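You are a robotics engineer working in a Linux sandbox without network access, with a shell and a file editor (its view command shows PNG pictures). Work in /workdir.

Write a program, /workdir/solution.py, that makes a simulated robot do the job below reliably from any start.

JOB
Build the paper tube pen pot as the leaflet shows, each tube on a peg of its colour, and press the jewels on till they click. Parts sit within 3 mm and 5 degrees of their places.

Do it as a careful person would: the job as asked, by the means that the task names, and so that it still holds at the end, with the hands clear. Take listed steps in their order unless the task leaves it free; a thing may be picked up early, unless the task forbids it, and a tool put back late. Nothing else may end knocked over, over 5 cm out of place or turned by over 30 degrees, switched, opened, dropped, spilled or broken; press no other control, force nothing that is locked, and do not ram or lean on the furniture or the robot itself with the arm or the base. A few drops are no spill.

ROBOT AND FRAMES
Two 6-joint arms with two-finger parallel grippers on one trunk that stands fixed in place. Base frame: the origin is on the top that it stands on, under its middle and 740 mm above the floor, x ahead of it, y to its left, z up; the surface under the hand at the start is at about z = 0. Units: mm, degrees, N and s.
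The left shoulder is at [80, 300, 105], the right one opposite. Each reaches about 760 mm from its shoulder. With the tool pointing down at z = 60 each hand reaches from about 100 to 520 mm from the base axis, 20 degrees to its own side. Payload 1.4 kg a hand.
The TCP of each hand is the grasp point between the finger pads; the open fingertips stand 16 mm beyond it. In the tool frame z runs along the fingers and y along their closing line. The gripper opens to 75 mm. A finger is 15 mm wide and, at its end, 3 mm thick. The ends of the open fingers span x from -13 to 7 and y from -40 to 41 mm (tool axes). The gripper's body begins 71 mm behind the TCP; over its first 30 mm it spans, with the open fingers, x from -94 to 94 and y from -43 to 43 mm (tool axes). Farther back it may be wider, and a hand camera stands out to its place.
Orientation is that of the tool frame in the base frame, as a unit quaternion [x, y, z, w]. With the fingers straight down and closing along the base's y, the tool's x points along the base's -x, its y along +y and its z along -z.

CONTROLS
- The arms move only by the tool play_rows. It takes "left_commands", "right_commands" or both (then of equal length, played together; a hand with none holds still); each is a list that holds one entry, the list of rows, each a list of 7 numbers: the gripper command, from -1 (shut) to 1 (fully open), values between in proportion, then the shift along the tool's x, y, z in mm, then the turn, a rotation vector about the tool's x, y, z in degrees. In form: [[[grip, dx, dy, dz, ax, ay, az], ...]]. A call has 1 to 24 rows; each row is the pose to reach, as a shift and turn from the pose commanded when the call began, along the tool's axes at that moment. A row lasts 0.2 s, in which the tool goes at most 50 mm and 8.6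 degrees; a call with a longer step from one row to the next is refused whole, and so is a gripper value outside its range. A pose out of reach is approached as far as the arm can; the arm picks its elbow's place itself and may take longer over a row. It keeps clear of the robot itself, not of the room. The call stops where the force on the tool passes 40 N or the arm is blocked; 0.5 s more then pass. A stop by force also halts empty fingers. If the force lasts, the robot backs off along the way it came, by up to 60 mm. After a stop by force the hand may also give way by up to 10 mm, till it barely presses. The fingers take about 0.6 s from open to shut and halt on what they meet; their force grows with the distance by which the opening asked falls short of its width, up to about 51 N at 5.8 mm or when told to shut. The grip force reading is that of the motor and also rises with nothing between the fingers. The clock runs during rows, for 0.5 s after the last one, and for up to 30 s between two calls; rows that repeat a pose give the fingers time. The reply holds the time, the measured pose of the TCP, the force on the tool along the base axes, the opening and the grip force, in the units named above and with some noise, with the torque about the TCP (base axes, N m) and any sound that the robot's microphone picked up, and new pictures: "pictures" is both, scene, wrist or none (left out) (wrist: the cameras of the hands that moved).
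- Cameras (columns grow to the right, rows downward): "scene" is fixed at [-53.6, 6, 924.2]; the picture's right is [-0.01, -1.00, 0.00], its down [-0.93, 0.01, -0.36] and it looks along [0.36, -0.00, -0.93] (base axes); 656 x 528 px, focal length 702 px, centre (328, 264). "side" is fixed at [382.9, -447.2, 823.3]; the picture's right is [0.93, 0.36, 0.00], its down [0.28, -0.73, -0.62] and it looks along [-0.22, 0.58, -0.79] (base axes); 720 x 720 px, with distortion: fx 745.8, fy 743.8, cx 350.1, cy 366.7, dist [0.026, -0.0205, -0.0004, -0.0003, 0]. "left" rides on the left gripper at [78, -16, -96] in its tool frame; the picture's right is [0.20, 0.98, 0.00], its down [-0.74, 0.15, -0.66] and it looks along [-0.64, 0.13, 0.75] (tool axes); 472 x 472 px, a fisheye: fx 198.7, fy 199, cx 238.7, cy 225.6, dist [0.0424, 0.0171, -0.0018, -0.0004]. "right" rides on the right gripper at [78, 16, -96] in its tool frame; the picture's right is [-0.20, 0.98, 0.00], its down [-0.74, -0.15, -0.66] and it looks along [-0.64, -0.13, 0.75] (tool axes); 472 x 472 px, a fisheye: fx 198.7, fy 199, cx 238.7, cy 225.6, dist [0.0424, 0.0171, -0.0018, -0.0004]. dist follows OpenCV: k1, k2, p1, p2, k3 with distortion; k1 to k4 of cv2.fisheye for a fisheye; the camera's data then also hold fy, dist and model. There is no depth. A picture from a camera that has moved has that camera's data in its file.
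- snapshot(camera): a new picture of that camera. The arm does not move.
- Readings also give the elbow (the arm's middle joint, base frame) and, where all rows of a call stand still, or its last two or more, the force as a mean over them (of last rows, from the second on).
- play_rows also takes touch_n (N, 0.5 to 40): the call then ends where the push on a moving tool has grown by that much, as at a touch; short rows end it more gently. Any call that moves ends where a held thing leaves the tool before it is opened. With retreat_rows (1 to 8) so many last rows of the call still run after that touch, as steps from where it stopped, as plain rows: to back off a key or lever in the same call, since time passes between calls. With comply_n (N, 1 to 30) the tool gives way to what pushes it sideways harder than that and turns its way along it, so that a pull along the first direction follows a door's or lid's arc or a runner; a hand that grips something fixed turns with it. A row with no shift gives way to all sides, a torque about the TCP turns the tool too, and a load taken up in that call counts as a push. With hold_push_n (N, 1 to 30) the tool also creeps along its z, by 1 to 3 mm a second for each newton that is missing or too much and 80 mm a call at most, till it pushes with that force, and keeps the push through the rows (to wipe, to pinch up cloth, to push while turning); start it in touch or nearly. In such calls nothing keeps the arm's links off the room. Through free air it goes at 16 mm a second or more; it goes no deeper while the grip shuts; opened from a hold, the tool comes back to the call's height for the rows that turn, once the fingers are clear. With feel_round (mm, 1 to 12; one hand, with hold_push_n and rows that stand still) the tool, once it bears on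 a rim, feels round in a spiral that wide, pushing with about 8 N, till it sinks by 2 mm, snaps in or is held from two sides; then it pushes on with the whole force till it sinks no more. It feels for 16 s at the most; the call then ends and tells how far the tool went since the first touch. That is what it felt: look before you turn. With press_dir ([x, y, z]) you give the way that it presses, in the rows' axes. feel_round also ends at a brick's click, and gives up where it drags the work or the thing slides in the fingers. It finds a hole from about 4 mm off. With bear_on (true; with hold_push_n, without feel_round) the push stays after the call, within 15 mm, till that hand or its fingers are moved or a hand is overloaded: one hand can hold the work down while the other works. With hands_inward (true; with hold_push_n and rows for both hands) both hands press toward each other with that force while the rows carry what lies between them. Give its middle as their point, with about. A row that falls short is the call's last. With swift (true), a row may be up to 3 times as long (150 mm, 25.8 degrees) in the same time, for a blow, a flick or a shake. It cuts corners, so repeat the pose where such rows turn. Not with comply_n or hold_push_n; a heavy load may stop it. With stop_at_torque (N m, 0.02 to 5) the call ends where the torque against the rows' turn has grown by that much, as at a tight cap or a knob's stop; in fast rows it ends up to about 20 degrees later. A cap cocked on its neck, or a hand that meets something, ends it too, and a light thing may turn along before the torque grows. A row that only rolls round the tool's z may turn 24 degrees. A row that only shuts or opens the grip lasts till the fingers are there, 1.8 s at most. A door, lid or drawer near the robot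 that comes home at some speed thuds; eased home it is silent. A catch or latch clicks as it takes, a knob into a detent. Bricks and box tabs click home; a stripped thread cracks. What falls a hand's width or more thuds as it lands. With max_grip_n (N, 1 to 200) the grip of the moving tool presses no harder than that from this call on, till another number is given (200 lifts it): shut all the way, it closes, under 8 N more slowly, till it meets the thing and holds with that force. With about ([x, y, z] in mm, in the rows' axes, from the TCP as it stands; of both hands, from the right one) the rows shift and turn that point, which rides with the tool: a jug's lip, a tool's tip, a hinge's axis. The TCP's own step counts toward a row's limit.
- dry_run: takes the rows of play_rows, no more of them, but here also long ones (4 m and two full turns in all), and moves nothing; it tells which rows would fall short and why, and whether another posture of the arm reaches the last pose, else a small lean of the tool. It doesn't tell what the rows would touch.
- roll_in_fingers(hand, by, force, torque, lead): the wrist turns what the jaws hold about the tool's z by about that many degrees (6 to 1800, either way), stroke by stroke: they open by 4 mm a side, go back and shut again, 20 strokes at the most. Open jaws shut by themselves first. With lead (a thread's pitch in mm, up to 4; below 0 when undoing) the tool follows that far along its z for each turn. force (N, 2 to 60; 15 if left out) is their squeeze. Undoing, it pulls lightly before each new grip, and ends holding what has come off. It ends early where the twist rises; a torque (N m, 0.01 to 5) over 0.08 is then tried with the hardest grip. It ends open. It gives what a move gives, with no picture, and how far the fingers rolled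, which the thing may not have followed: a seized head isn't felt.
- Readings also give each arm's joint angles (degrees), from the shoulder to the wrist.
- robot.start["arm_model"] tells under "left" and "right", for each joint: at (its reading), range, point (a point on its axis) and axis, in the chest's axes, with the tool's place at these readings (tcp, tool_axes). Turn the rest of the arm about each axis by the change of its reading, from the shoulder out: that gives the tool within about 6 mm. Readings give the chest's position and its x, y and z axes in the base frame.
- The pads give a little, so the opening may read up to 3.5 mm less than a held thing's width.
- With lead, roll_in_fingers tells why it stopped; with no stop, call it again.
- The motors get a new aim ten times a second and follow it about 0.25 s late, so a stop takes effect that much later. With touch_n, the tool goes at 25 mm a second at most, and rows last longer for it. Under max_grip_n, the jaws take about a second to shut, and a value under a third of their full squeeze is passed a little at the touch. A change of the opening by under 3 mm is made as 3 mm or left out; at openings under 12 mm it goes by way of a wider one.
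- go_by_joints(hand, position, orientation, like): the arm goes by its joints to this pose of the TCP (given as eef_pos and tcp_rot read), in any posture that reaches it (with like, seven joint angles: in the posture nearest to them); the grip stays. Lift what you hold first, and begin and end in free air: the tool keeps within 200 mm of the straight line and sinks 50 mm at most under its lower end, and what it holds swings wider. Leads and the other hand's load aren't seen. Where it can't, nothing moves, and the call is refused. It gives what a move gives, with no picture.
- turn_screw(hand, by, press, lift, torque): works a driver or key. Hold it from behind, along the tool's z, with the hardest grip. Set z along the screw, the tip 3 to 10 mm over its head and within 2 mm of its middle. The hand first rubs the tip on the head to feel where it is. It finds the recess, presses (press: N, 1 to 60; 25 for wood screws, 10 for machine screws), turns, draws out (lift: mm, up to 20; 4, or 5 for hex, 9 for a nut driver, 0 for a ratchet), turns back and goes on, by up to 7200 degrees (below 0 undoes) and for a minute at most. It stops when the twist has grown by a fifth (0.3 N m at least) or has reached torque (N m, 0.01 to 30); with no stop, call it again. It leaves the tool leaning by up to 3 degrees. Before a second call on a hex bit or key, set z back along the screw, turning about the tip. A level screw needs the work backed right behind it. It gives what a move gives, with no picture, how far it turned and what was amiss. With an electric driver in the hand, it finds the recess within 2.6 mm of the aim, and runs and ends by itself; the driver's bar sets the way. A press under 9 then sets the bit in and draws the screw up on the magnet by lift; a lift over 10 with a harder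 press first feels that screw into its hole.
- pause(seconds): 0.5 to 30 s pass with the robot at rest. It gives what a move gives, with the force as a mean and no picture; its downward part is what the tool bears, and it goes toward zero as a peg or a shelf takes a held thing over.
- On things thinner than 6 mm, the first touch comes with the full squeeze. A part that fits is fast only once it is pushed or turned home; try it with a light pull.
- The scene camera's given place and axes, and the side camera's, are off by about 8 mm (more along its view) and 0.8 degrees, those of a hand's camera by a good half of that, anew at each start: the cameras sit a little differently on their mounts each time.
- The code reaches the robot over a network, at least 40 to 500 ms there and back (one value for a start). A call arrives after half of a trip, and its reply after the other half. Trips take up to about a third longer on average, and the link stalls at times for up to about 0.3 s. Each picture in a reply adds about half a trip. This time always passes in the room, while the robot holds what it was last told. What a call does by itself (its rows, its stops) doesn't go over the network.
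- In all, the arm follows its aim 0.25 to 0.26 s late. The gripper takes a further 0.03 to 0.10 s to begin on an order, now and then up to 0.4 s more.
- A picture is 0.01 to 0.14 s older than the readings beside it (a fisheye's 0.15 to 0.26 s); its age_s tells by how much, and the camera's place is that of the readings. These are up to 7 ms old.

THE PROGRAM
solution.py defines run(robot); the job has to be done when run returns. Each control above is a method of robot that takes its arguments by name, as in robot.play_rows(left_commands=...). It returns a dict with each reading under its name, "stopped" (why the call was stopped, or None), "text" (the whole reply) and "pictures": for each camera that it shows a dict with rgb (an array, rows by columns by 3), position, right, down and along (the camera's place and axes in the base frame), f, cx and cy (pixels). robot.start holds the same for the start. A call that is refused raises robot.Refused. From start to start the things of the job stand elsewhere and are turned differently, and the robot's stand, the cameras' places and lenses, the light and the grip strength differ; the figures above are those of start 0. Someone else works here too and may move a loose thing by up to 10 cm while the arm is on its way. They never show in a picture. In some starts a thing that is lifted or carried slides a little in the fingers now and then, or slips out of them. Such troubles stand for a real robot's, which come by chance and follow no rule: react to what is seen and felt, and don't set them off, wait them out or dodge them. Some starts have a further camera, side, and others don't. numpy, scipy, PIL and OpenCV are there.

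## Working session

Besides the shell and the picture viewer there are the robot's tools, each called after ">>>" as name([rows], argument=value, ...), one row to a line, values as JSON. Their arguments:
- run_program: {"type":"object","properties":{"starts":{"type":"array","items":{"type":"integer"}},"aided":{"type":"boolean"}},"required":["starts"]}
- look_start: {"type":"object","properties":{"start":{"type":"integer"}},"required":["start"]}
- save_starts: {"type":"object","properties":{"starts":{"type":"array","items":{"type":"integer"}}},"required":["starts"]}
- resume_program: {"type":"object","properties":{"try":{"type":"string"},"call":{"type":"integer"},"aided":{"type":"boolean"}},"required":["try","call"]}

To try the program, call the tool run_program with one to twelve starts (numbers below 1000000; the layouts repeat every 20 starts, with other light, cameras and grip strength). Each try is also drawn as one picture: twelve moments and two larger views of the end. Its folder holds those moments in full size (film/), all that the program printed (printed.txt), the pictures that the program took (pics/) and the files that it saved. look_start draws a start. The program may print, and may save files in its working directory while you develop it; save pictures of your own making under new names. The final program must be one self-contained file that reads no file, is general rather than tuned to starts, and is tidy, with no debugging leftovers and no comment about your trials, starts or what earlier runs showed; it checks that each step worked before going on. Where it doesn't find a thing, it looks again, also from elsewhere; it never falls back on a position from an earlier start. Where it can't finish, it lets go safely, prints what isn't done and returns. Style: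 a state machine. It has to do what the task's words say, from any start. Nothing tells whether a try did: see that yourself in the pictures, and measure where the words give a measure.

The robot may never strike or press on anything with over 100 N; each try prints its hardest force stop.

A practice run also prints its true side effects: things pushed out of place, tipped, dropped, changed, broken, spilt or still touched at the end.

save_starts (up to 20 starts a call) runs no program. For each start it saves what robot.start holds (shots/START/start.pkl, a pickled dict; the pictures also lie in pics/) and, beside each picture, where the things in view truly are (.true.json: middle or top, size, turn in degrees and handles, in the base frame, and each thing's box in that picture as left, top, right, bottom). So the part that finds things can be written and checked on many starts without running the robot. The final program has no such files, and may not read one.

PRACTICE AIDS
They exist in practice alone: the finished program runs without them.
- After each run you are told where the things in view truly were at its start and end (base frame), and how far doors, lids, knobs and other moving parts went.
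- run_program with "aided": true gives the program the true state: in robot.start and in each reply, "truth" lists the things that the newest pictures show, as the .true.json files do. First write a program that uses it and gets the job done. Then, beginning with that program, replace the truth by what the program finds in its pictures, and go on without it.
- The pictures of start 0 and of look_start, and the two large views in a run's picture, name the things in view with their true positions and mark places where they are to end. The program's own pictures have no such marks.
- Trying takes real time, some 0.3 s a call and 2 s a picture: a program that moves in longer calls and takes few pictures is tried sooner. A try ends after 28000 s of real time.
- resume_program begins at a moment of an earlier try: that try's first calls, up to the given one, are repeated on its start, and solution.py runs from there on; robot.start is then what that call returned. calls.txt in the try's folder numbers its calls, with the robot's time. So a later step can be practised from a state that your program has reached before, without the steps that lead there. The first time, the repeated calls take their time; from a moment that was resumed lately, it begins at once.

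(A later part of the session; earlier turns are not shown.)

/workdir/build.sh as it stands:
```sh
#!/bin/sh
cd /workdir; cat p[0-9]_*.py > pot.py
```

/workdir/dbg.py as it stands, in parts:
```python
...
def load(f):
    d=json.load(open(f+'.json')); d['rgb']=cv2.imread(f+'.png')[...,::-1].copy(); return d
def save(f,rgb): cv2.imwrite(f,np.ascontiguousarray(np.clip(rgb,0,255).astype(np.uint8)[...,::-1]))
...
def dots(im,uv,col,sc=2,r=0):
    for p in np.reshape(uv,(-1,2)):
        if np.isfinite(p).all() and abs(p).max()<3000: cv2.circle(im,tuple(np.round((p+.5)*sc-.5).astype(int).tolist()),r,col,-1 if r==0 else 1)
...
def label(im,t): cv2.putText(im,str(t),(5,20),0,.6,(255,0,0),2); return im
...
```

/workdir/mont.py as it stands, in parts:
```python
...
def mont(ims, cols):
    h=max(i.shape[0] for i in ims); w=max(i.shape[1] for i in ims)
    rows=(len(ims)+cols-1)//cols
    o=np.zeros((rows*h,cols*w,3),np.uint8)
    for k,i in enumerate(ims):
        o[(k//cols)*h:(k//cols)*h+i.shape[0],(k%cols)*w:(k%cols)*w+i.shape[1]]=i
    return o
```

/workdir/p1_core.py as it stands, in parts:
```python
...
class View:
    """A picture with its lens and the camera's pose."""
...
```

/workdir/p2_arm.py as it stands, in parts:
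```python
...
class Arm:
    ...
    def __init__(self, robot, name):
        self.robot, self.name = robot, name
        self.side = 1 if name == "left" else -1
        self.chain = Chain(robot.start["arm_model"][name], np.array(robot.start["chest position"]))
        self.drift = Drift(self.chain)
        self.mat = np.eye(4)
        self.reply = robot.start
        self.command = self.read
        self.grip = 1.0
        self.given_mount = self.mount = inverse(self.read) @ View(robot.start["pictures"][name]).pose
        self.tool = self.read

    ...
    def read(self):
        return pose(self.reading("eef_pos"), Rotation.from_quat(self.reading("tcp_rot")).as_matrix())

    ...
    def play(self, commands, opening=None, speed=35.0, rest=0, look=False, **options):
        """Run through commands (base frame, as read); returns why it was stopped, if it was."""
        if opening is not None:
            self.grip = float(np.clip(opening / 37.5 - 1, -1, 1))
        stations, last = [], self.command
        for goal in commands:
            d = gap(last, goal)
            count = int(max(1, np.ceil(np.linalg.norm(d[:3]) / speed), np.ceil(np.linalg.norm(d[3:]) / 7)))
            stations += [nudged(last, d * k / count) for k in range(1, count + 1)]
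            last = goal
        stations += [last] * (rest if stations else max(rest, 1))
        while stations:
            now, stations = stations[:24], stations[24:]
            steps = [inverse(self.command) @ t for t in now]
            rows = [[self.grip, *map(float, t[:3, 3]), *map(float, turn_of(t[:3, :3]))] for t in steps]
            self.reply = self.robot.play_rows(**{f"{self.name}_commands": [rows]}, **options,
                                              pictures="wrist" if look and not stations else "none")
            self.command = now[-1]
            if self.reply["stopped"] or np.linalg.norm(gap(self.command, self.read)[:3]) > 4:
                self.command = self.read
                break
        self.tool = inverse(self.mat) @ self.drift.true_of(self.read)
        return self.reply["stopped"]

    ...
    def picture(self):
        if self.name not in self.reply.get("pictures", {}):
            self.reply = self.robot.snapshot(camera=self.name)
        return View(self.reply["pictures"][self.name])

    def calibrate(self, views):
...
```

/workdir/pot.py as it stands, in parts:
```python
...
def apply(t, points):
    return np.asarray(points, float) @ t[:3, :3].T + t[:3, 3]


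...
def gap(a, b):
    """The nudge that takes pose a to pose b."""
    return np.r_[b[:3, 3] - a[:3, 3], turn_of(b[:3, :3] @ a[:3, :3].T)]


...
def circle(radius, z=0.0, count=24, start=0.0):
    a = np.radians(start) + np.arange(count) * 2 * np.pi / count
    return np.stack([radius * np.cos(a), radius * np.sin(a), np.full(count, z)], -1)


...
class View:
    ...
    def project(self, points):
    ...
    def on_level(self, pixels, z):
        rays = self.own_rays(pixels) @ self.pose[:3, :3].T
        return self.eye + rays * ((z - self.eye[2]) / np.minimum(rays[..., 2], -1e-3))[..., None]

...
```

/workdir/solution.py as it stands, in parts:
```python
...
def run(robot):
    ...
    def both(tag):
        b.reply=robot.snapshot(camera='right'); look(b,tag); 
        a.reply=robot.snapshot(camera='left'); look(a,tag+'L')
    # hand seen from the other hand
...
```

>>> run_program(starts=[0])

```text
start 0: the program crashed; ended at 32 s after 15 calls; force stops 0; side effects: none; picture: runs/008_start0/film.png
truly, at the start (base frame, mm): gold paper tube middle [254.0, 215.0, 53.0], turned -90.0 degrees; black paper tube middle [199.0, 162.0, 53.0], turned -90.0 degrees; purple paper tube middle [199.0, -121.0, 53.0], turned -90.0 degrees; purple paper tube middle [254.0, 268.0, 53.0], turned -90.0 degrees; black paper tube middle [254.0, -121.0, 53.0], turned -90.0 degrees; gold paper tube middle [199.0, 268.0, 53.0], turned -90.0 degrees; gold paper tube middle [199.0, -68.0, 53.0], turned -90.0 degrees; black paper tube middle [199.0, -174.0, 53.0], turned -90.0 degrees; purple paper tube middle [254.0, -174.0, 53.0], turned -90.0 degrees; purple paper tube middle [199.0, 215.0, 53.0], turned -90.0 degrees; black paper tube middle [254.0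, 162.0, 53.0], turned -90.0 degrees; gold paper tube middle [254.0, -68.0, 53.0], turned -90.0 degrees; glitter rim middle [393.0, 200.0, 20.0], turned -102.0 degrees; pot divider middle [359.0, 47.0, 68.0], turned -90.0 degrees; red jewel middle [406.0, 107.0, 16.0], turned -178.0 degrees; red jewel middle [452.0, -35.0, 16.0], turned 99.0 degrees
truly, at the end (base frame, mm): gold paper tube middle [254.0, 215.0, 53.0], turned -90.0 degrees; black paper tube middle [199.0, 162.0, 53.0], turned -90.0 degrees; purple paper tube middle [199.0, -121.0, 53.0], turned -90.0 degrees; purple paper tube middle [254.0, 268.0, 53.0], turned -90.0 degrees; black paper tube middle [254.0, -121.0, 53.0], turned -90.0 degrees; gold paper tube middle [199.0, 268.0, 53.0], turned -90.0 degrees; gold paper tube middle [199.0, -68.0, 53.0], turned -90.0 degrees; black paper tube middle [199.0, -174.0, 53.0], turned -90.0 degrees; purple paper tube middle [254.0, -174.0, 53.0], turned -90.0 degrees; purple paper tube middle [199.0, 215.0, 53.0], turned -90.0 degrees; black paper tube middle [254.0, 162.0, 53.0], turned -90.0 degrees; gold paper tube middle [254.0, -68.0, 53.0], turned -90.0 degrees; glitter rim middle [393.0, 200.0, 20.0], turned -102.0 degrees; pot divider middle [359.0, 47.0, 68.0], turned -90.0 degrees; red jewel middle [406.0, 107.0, 16.0], turned -178.0 degrees; red jewel middle [452.0, -35.0, 16.0], turned 99.0 degrees
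True [-5.6 -5.   4.6  0.   0.1  0.1]
True [-3.   1.1  0.2 -0.1  0.4 -0. ]
L0         t=22 tool=[ 59.6  70.1 170. ] miss=[-0.4  0.1  0.   0.1 -0.7 -0.3] surp=[-0.4 -0.3 -0.3  0.2 -0.6 -0.2] F=[0.5, -0.7, -0.1] op=75.0 gf=0.1 stop=None 
R0         t=25 tool=[  20.3 -109.5  190.4] miss=[ 0.3  0.5  0.4 -0.6 -0.   0. ] surp=[-0.3 -0.4  0.3 -0.2  0.   0.2] F=[-0.9, 0.3, 0.2] op=75.0 gf=0.2 stop=None 
R1         t=27 tool=[  9.7 -41.7 170.5] miss=[-0.3 -1.7  0.5 -0.3 -0.  -0.3] surp=[ 0.  -2.9 -0.9 -0.1  0.1 -0.1] F=[0.3, 0.9, -0.2] op=75.0 gf=0.1 stop=None 
L1         t=31 tool=[ 60.5 118.6 169.1] miss=[ 0.5 -1.4 -0.9 -0.1 -0.1  0.2] surp=[ 1.5 -1.7 -0.6 -0.1  0.1  0.2] F=[-1.0, 1.3, -0.4] op=75.0 gf=0.0 stop=None 
Traceback (most recent call last):
  File "solution.py", line 15, in run
    to(a,[60,120,170],-90,5,'L1'); both('R2')
                                   ~~~~^^^^^^
  File "solution.py", line 9, in both
    b.reply=robot.snapshot(camera='right'); look(b,tag);
                                            ~~~~^^^^^^^
  File "/workdir/ex2.py", line 13, in look
    rep(a,tag,goal,v); return v
    ~~~^^^^^^^^^^^^^^
  File "/workdir/ex2.py", line 7, in rep
    print(f"{tag:10s} t={r['time_s']:.0f} tool={a.tool[:3,3]} "+(f"miss={gap(goal,a.tool)} " if goal is not None else '')+(f"surp={a.surprise} " if v is not None else '')+f"F={a.reading('contact_force')} op={a.reading('opening')} gf={a.reading('grip_force')} stop={r['stopped']}", [l for l in r['text'].split('\n') if not l.startswith(('left','right','chest','time'))] or '')
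                         ~^^^^^^^^^^
KeyError: 'time_s'
```

```bash
cd /workdir && python3 - <<'E'
s=open('p2_arm.py').read()
s=s.replace('''        if self.name not in self.reply.get("pictures", {}):
            self.reply = self.robot.snapshot(camera=self.name)
        return View(self.reply["pictures"][self.name])
''','''        """The picture that came with the last move, or a new one."""
        picture, self.unseen = self.unseen, None
        return View(picture or self.robot.snapshot(camera=self.name)["pictures"][self.name])
''')
s=s.replace('''            self.command = now[-1]
''','''            self.unseen = self.reply.get("pictures", {}).get(self.name)
            self.command = now[-1]
''')
s=s.replace('''        self.reply = robot.start
''','''        self.reply, self.unseen = robot.start, None
''')
open('p2_arm.py','w').write(s)
s=open('solution.py').read()
s=s.replace("b.reply=robot.snapshot(camera='right'); ","").replace("a.reply=robot.snapshot(camera='left'); ","")
open('solution.py','w').write(s)
s=open('ex2.py').read()
s=s.replace('''(f"miss={gap(goal,a.tool)} " if goal is not None else '')+(f"surp={a.surprise} " if v is not None else '')''','''(f"miss={gap(goal,a.tool)[:3]} " if goal is not None else '')''')
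open('ex2.py','w').write(s)
E
./build.sh
```

```text
(no output)
```

>>> run_program(starts=[0])

```text
start 0: the program ran to its end; ended at 108 s after 51 calls; force stops 0; side effects: pp gem0 is still touched; picture: runs/009_start0/film.png
truly, at the start (base frame, mm): gold paper tube middle [254.0, 215.0, 53.0], turned -90.0 degrees; black paper tube middle [199.0, 162.0, 53.0], turned -90.0 degrees; purple paper tube middle [199.0, -121.0, 53.0], turned -90.0 degrees; purple paper tube middle [254.0, 268.0, 53.0], turned -90.0 degrees; black paper tube middle [254.0, -121.0, 53.0], turned -90.0 degrees; gold paper tube middle [199.0, 268.0, 53.0], turned -90.0 degrees; gold paper tube middle [199.0, -68.0, 53.0], turned -90.0 degrees; black paper tube middle [199.0, -174.0, 53.0], turned -90.0 degrees; purple paper tube middle [254.0, -174.0, 53.0], turned -90.0 degrees; purple paper tube middle [199.0, 215.0, 53.0], turned -90.0 degrees; black paper tube middle [254.0, 162.0, 53.0], turned -90.0 degrees; gold paper tube middle [254.0, -68.0, 53.0], turned -90.0 degrees; glitter rim middle [393.0, 200.0, 20.0], turned -102.0 degrees; pot divider middle [359.0, 47.0, 68.0], turned -90.0 degrees; red jewel middle [406.0, 107.0, 16.0], turned -178.0 degrees; red jewel middle [452.0, -35.0, 16.0], turned 99.0 degrees
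truly, at the end (base frame, mm): gold paper tube middle [254.0, 215.0, 53.0], turned -90.0 degrees; black paper tube middle [199.0, 162.0, 53.0], turned -90.0 degrees; purple paper tube middle [199.0, -121.0, 53.0], turned -90.0 degrees; purple paper tube middle [254.0, 268.0, 53.0], turned -90.0 degrees; black paper tube middle [254.0, -121.0, 53.0], turned -90.0 degrees; gold paper tube middle [199.0, 268.0, 53.0], turned -90.0 degrees; gold paper tube middle [199.0, -68.0, 53.0], turned -90.0 degrees; black paper tube middle [199.0, -174.0, 53.0], turned -90.0 degrees; purple paper tube middle [254.0, -174.0, 53.0], turned -90.0 degrees; purple paper tube middle [199.0, 215.0, 53.0], turned -90.0 degrees; black paper tube middle [254.0, 162.0, 53.0], turned -90.0 degrees; gold paper tube middle [254.0, -68.0, 53.0], turned -90.0 degrees; glitter rim middle [398.0, 201.0, 20.0], turned -95.0 degrees; pot divider middle [359.0, 47.0, 68.0], turned -90.0 degrees; red jewel middle [242.0, 247.0, 178.0], turned 177.0 degrees; red jewel middle [452.0, -35.0, 16.0], turned 99.0 degrees
 -1.6] F=[-1.3, -0.2, -0.1] op=26.2 gf=23.0 stop=None 
rim5       t=61 tool=[ 98.4 111.6 214.2] miss=[-1.6  1.6 -0.8] F=[-0.4, -0.8, 0.7] op=26.2 gf=22.7 stop=None 
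R4         t=64 tool=[-18.3 -39.1 160.4] miss=[1.7 0.9 0.4] F=[0.5, -0.3, 0.5] op=75.0 gf=0.1 stop=None 
rim6       t=66 tool=[ 99.6 110.1 199.3] miss=[-0.4  0.1 -0.7] F=[-0.1, -0.3, -0.2] op=26.2 gf=22.5 stop=None 
R5         t=64 tool=[-18.6 -38.  160.4] F=[0.5, -0.3, 0.5] op=75.0 gf=0.1 stop=None 
R5L        t=66 tool=[ 99.3 110.2 199.6] F=[-0.1, -0.3, -0.2] op=26.2 gf=22.5 stop=None 
R3         t=70 tool=[  60.9 -158.9  190.2] miss=[0.9 1.1 0.2] F=[-0.2, -0.1, -0.2] op=75.0 gf=0.0 stop=None 
rim7       t=73 tool=[164.7 189.3 160.3] miss=[-0.9 -1.4  0.3] F=[-0.9, -0.2, -0.2] op=26.2 gf=23.3 stop=None 
rim8       t=76 tool=[164.4 191.7  40.7] miss=[-1.2  0.9  0.7] F=[-0.1, -0.1, 0.0] op=26.2 gf=23.3 stop=None 
rim9       t=82 tool=[165.  190.7 149.2] miss=[-0.6 -0.  -0.8] F=[0.4, -0.5, -0.5] op=45.1 gf=0.0 stop=None 
j0         t=84 tool=[165.9  59.2 150.1] miss=[-1.1 -0.8  0.1] F=[-0.2, -0.1, -1.8] op=35.3 gf=0.1 stop=None 
j1         t=86 tool=[167.1  59.8  60.6] miss=[ 0.1 -0.2  0.6] F=[-0.5, 0.4, 0.4] op=35.3 gf=0.1 stop=None 
j2         t=88 tool=[166.5  60.2  27.8] F=[-0.4, 0.7, 0.7] op=35.3 gf=0.1 stop=None 
jshut      t=90 tool=[166.6  60.6  26.6] F=[-0.4, -1.2, -0.8] op=17.0 gf=24.9 stop=None 
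j3         t=93 tool=[166.6  60.4 159.8] miss=[-0.4  0.4 -0.2] F=[-1.3, 0.6, -1.4] op=17.0 gf=24.6 stop=None 
R6         t=96 tool=[-39.5 -18.7 160. ] miss=[0.5 1.3 0. ] F=[-0.8, -0.8, -0.5] op=75.0 gf=0.0 stop=None 
j4         t=99 tool=[ 90.5  -6.4 186.6] miss=[ 30.5  33.6 -13.4] F=[0.4, -0.2, 0.3] op=17.0 gf=24.7 stop=None 
R7         t=96 tool=[-38.9 -17.1 160.5] F=[-0.8, -0.8, -0.5] op=75.0 gf=0.0 stop=None 
R7L        t=99 tool=[ 90.5  -6.5 186.6] F=[0.4, -0.2, 0.3] op=17.0 gf=24.7 stop=None 
R3         t=104 tool=[  59.8 -157.8  190.4] miss=[-0.2  2.2  0.4] F=[0.8, 1.4, 0.4] op=75.0 gf=0.0 stop=None 
x          t=107 tool=[  1.8 200.3 190. ] miss=[ 1.8  0.3 -0. ] F=[-0.5, 0.2, 0.2] op=17.0 gf=24.3 stop=None 
{'stopped': None, 'text': "left hand would fall short: row 3, 4 (row 3: the arm would meet the robot's body; short by 11.0 mm and 1.0 degrees; no clear posture reaches the last pose from here; it does with the tool turned by [22.0, 19.0, 7.0] degrees about the base axes)", 'pictures': {}}
{'stopped': None, 'text': 'every row is in reach', 'every row is in reach': '', 'pictures': {}}
```

```bash
cd /workdir && head -24 runs/009_start0/printed.txt | cut -c1-150; cat > t5.py <<'E'
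from pot import *; from dbg import *
L=pickle.load(open('runs/009_start0/log.pkl','rb'))
D={}
for l in L: D.setdefault(l[0],l)
def crop(t,c,sc=4,w=640):
    v=D[t][1]; im=big(v,sc); p=(v.project(c)*sc).astype(int); x0=np.clip(p[0]-w//2,0,472*sc-w); y0=np.clip(p[1]-w//2,0,472*sc-w)
    return label(im[y0:y0+w,x0:x0+w].copy(),f'{t} {x0} {y0}')
save('v/a.png',mont([crop('R1',[60,70,220]),crop('R2',[60,120,220]),crop('R4',[100,90,200]),crop('R5',[100,100,190]),crop('B0',[0,0,40]),crop('B1',[0,0,40]),crop('rim1',[154,160,30]),crop('rimshut',[154,160,30]),crop('jshut',[167,60,20],8)],3))
E
python3 t5.py
```

```text
True [-5.6 -5.   4.6  0.   0.1  0.1]
True [-3.   0.9  0.1 -0.1  0.4 -0.1]
L0         t=22 tool=[ 59.6  70.2 170.1] miss=[-0.4  0.2  0.1] F=[0.4, 0.4, -0.9] op=75.0 gf=0.0 stop=None 
R0         t=25 tool=[  20.3 -109.1  190. ] miss=[0.3 0.9 0. ] F=[-0.9, -0.5, -0.7] op=75.0 gf=0.1 stop=None 
R1         t=27 tool=[  9.8 -41.5 169.9] miss=[-0.2 -1.5 -0.1] F=[-0.4, 0.5, 0.2] op=75.0 gf=0.1 stop=None 
L1         t=31 tool=[ 60.7 118.9 169.5] miss=[ 0.7 -1.1 -0.5] F=[-0.6, 0.4, 0.1] op=75.0 gf=0.1 stop=None 
R2         t=27 tool=[  9.9 -41.6 169.6] F=[-0.4, 0.5, 0.2] op=75.0 gf=0.1 stop=None 
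R2L        t=31 tool=[ 60.7 118.9 169.5] F=[-0.6, 0.4, 0.1] op=75.0 gf=0.1 stop=None 
L2         t=36 tool=[ 99.9 128.8 169.8] miss=[-0.1 -1.2 -0.2] F=[-1.2, -0.1, 0.1] op=75.0 gf=0.0 stop=None 
R3         t=38 tool=[  59.7 -159.2  190. ] miss=[-0.3  0.8 -0. ] F=[-0.5, -0.3, -0.7] op=75.0 gf=0.1 stop=None 
B0         t=40 tool=[ 46.3 -19.4 143.7] miss=[ 1.3  0.6 -1.3] F=[-0.6, 0.3, -0.2] op=75.0 gf=0.1 stop=None 
B1         t=43 tool=[ 45.1 -46.7 147.9] miss=[45.1 -1.7  2.9] F=[20.3, 2.3, 0.3] op=73.1 gf=0.1 stop=None ['the left forearm leant on something, up t
B2         t=45 tool=[ 37.4 -32.8 145.2] miss=[-17.6 -42.8  -4.8] F=[11.1, 2.7, -1.3] op=73.7 gf=0.0 stop=None ['the left forearm leant on something, 
rim0       t=48 tool=[160.9 178.4 139.9] miss=[ -4.7 -12.4 -20.1] F=[-0.8, 0.2, -0.7] op=44.7 gf=0.1 stop=None 
rim1       t=50 tool=[165.4 190.   68.6] miss=[-0.2 -0.8 -1.4] F=[1.2, 0.0, 0.2] op=44.7 gf=0.0 stop=None 
rim2       t=51 tool=[163.7 191.1  45. ] miss=[-1.8  0.3 -0. ] F=[0.2, -0.4, 0.2] op=44.7 gf=0.0 stop=None 
rim3       t=53 tool=[165.6 192.   29.5] F=[-0.8, 0.4, 0.0] op=44.7 gf=0.0 stop=None 
rimshut    t=55 tool=[166.3 192.1  28.9] F=[0.4, 0.8, 1.1] op=26.2 gf=22.4 stop=None 
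rim4       t=58 tool=[165.3 191.3 158.4] miss=[-0.2  0.5 -1.6] F=[-1.3, -0.2, -0.1] op=26.2 gf=23.0 stop=None 
rim5       t=61 tool=[ 98.4 111.6 214.2] miss=[-1.6  1.6 -0.8] F=[-0.4, -0.8, 0.7] op=26.2 gf=22.7 stop=None 
R4         t=64 tool=[-18.3 -39.1 160.4] miss=[1.7 0.9 0.4] F=[0.5, -0.3, 0.5] op=75.0 gf=0.1 stop=None 
rim6       t=66 tool=[ 99.6 110.1 199.3] miss=[-0.4  0.1 -0.7] F=[-0.1, -0.3, -0.2] op=26.2 gf=22.5 stop=None 
R5         t=64 tool=[-18.6 -38.  160.4] F=[0.5, -0.3, 0.5] op=75.0 gf=0.1 stop=None 
R5L        t=66 tool=[ 99.3 110.2 199.6] F=[-0.1, -0.3, -0.2] op=26.2 gf=22.5 stop=None 
```

View /workdir/v/a.png

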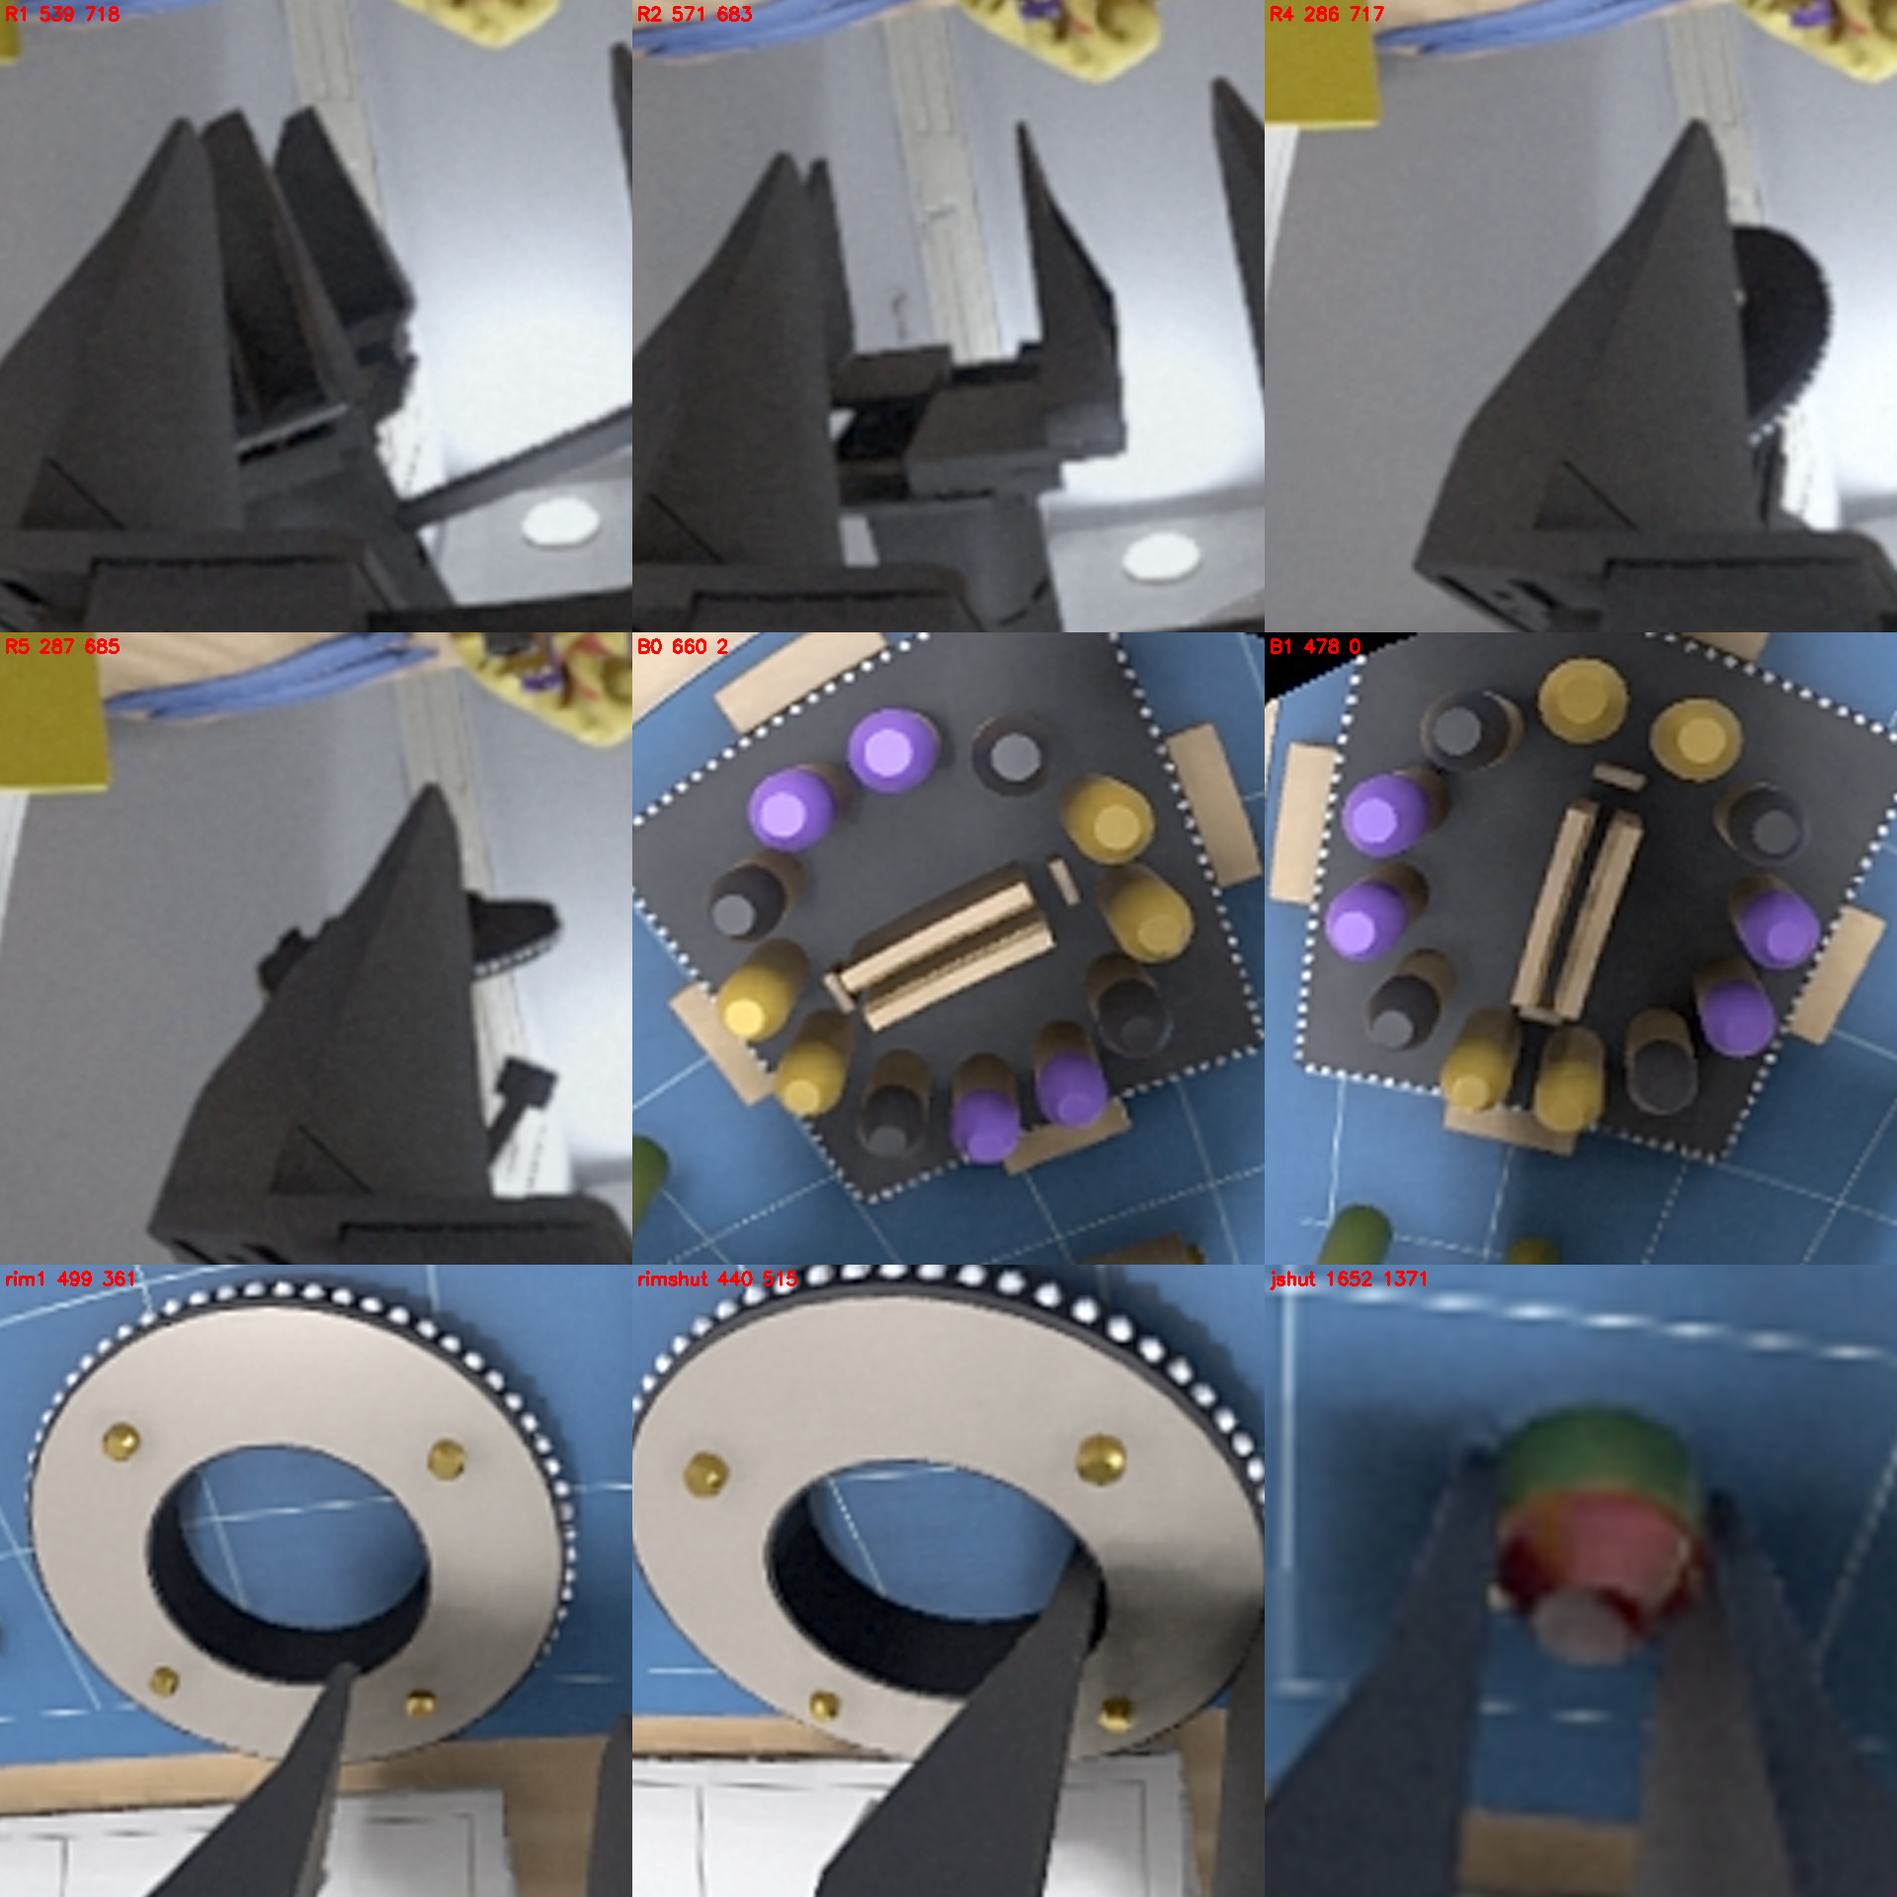

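```bash
cd /workdir && grep -n leant runs/009_start0/printed.txt | cut -c110-500; cat > t5.py <<'E'
from pot import *; from dbg import *
L=pickle.load(open('runs/009_start0/log.pkl','rb'))
D={}
for l in L: D.setdefault(l[0],l)
O={'B0':(660,2,640,640,4),'B1':(478,0,1280,640,4),'rim1':(499,361,0,1280,4),'rimshut':(440,515,640,1280,4),'jshut':(1652,1371,1280,1280,8)}
def px(t,x,y):
    x0,y0,ox,oy,sc=O[t]; return D[t][1],((x-ox+x0+.5)/sc-.5,(y-oy+y0+.5)/sc-.5)
def lev(t,x,y,z): v,p=px(t,x,y); return v.on_level(np.array(p),z)
print('pegs',[lev('B0',x,y,58)[:2] for x,y in ((902,761),(1028,765),(1130,836),(793,824),(742,927),(754,1028))])
print('rail ends',[lev('B0',x,y,51.5)[:2] for x,y in ((1037,893),(1045,912),(1059,935),(1067,957),(850,993),(885,1043))])
print('stop',[lev('B0',x,y,35)[:2] for x,y in ((1063,873),(1085,915),(836,990),(857,1023))])
for a,b in (((123,1458),(714,1490)),((452,1476),(1114,1476)),((166,1700),(834,1725)),((426,1724),(1130,1734))):
    print('stud',tri([px('rim1',*a),px('rimshut',*b)]))
from scipy.optimize import least_squares
def fitring(t,pts,z):
    P=np.array([lev(t,x,y,z)[:2] for x,y in pts]); r=least_squares(lambda c:np.linalg.norm(P-c[:2],axis=1)-c[2],[*P.mean(0),20]); return r.x,r.fun
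for z in (22,24,26,28):
    print(z,fitring('rim1',[(276,1462),(150,1570),(300,1705),(436,1595),(380,1497),(190,1490),(190,1665)],z)[0],fitring('rimshut',[(910,1477),(776,1575),(860,1690),(1120,1630),(1050,1522),(820,1502)],z)[0],
      fitring('rim1',[(276,1323),(33,1520),(567,1600),(450,1380),(130,1365),(130,1720),(470,1755)],z)[0])
print('hole bottom',fitring('rim1',[(184,1520),(200,1590),(260,1638),(330,1650),(400,1635)],8))
def crop(t,c,sc,w,f):
    v=D[t][1]; im=big(v,sc,.6); f(im,v,sc); p=(v.project(c)*sc).astype(int); x0=np.clip(p[0]-w//2,0,472*sc-w); y0=np.clip(p[1]-w//2,0,472*sc-w)
    return label(im[y0:y0+w,x0:x0+w].copy(),f'{t}')
def jewel(im,v,sc):
    for r,z,col in ((9,8,(255,0,0)),(9,17,(0,255,0)),(4,24,(0,255,255))): dots(im,v.project(circle(r,z,30)+[167,60,0]),col,sc,1)
def hand(tag):
    def f(im,v,sc):
        T=D[tag][2]
        for y in (37.5,-37.5):
            P=np.array([[6.5,y,16],[-4.5,y,16],[-21.3,y,-3.9],[-90,y,-50],[-94,y,-75],[7,y,-75],[6.5,y,16]])
            dots(im,v.project(apply(T,np.vstack([np.linspace(a,b,14) for a,b in zip(P[:-1],P[1:])]))),(255,0,0) if y>0 else (0,255,0),sc,1)
    return f
save('v/a.png',mont([crop('j1',[167,60,16],12,600,jewel),crop('j2',[167,60,16],10,600,jewel),crop('rim3',[167,60,16],12,600,jewel),crop('R0',[60,70,230],4,600,hand('L0')),crop('R3',[100,130,230],5,600,hand('L2')),crop('R1',[60,70,230],3,600,hand('L0'))],3))
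E
python3 t5.py
```

```text
 ['the left forearm leant on something, up to 6 N']
None ['the left forearm leant on something, up to 6 N']
pegs [array([-40.63,  11.02]), array([-30.56,  28.76]), array([-12.58,  39.17]), array([-40.84, -10.25]), array([-30.24, -28.68]), array([-12.44, -38.7 ])]
rail ends [array([-8.51, 20.2 ]), array([-4.6 , 19.97]), array([ 0.56, 20.46]), array([ 5.17, 20.04]), array([ -7.46, -20.47]), array([  5.19, -19.98])]
stop [array([-7.04, 26.11]), array([ 2.8 , 26.55]), array([ -6.41, -27.38]), array([  2.47, -27.52])]
stud (array([115.53, 144.41,  48.21]), [2.3, 2.3])
stud (array([128.09, 186.25,  37.67]), [0.4, 0.4])
stud (array([163.2 , 134.95,  44.26]), [4.2, 4.2])
stud (array([179.33, 178.86,  36.31]), [2.8, 2.8])
22 [157.56 151.22  28.36] [165.88 151.93  28.73] [158.63 151.3   53.43]
24 [156.27 151.95  27.91] [163.77 152.99  28.05] [157.32 152.03  52.59]
26 [154.98 152.68  27.46] [161.66 154.06  27.38] [156.01 152.76  51.74]
28 [153.69 153.4   27.01] [159.55 155.12  26.7 ] [154.71 153.49  50.89]
hole bottom (array([154.86, 154.05,  27.47]), array([-0.38,  0.59,  0.13, -0.78,  0.45]))
```

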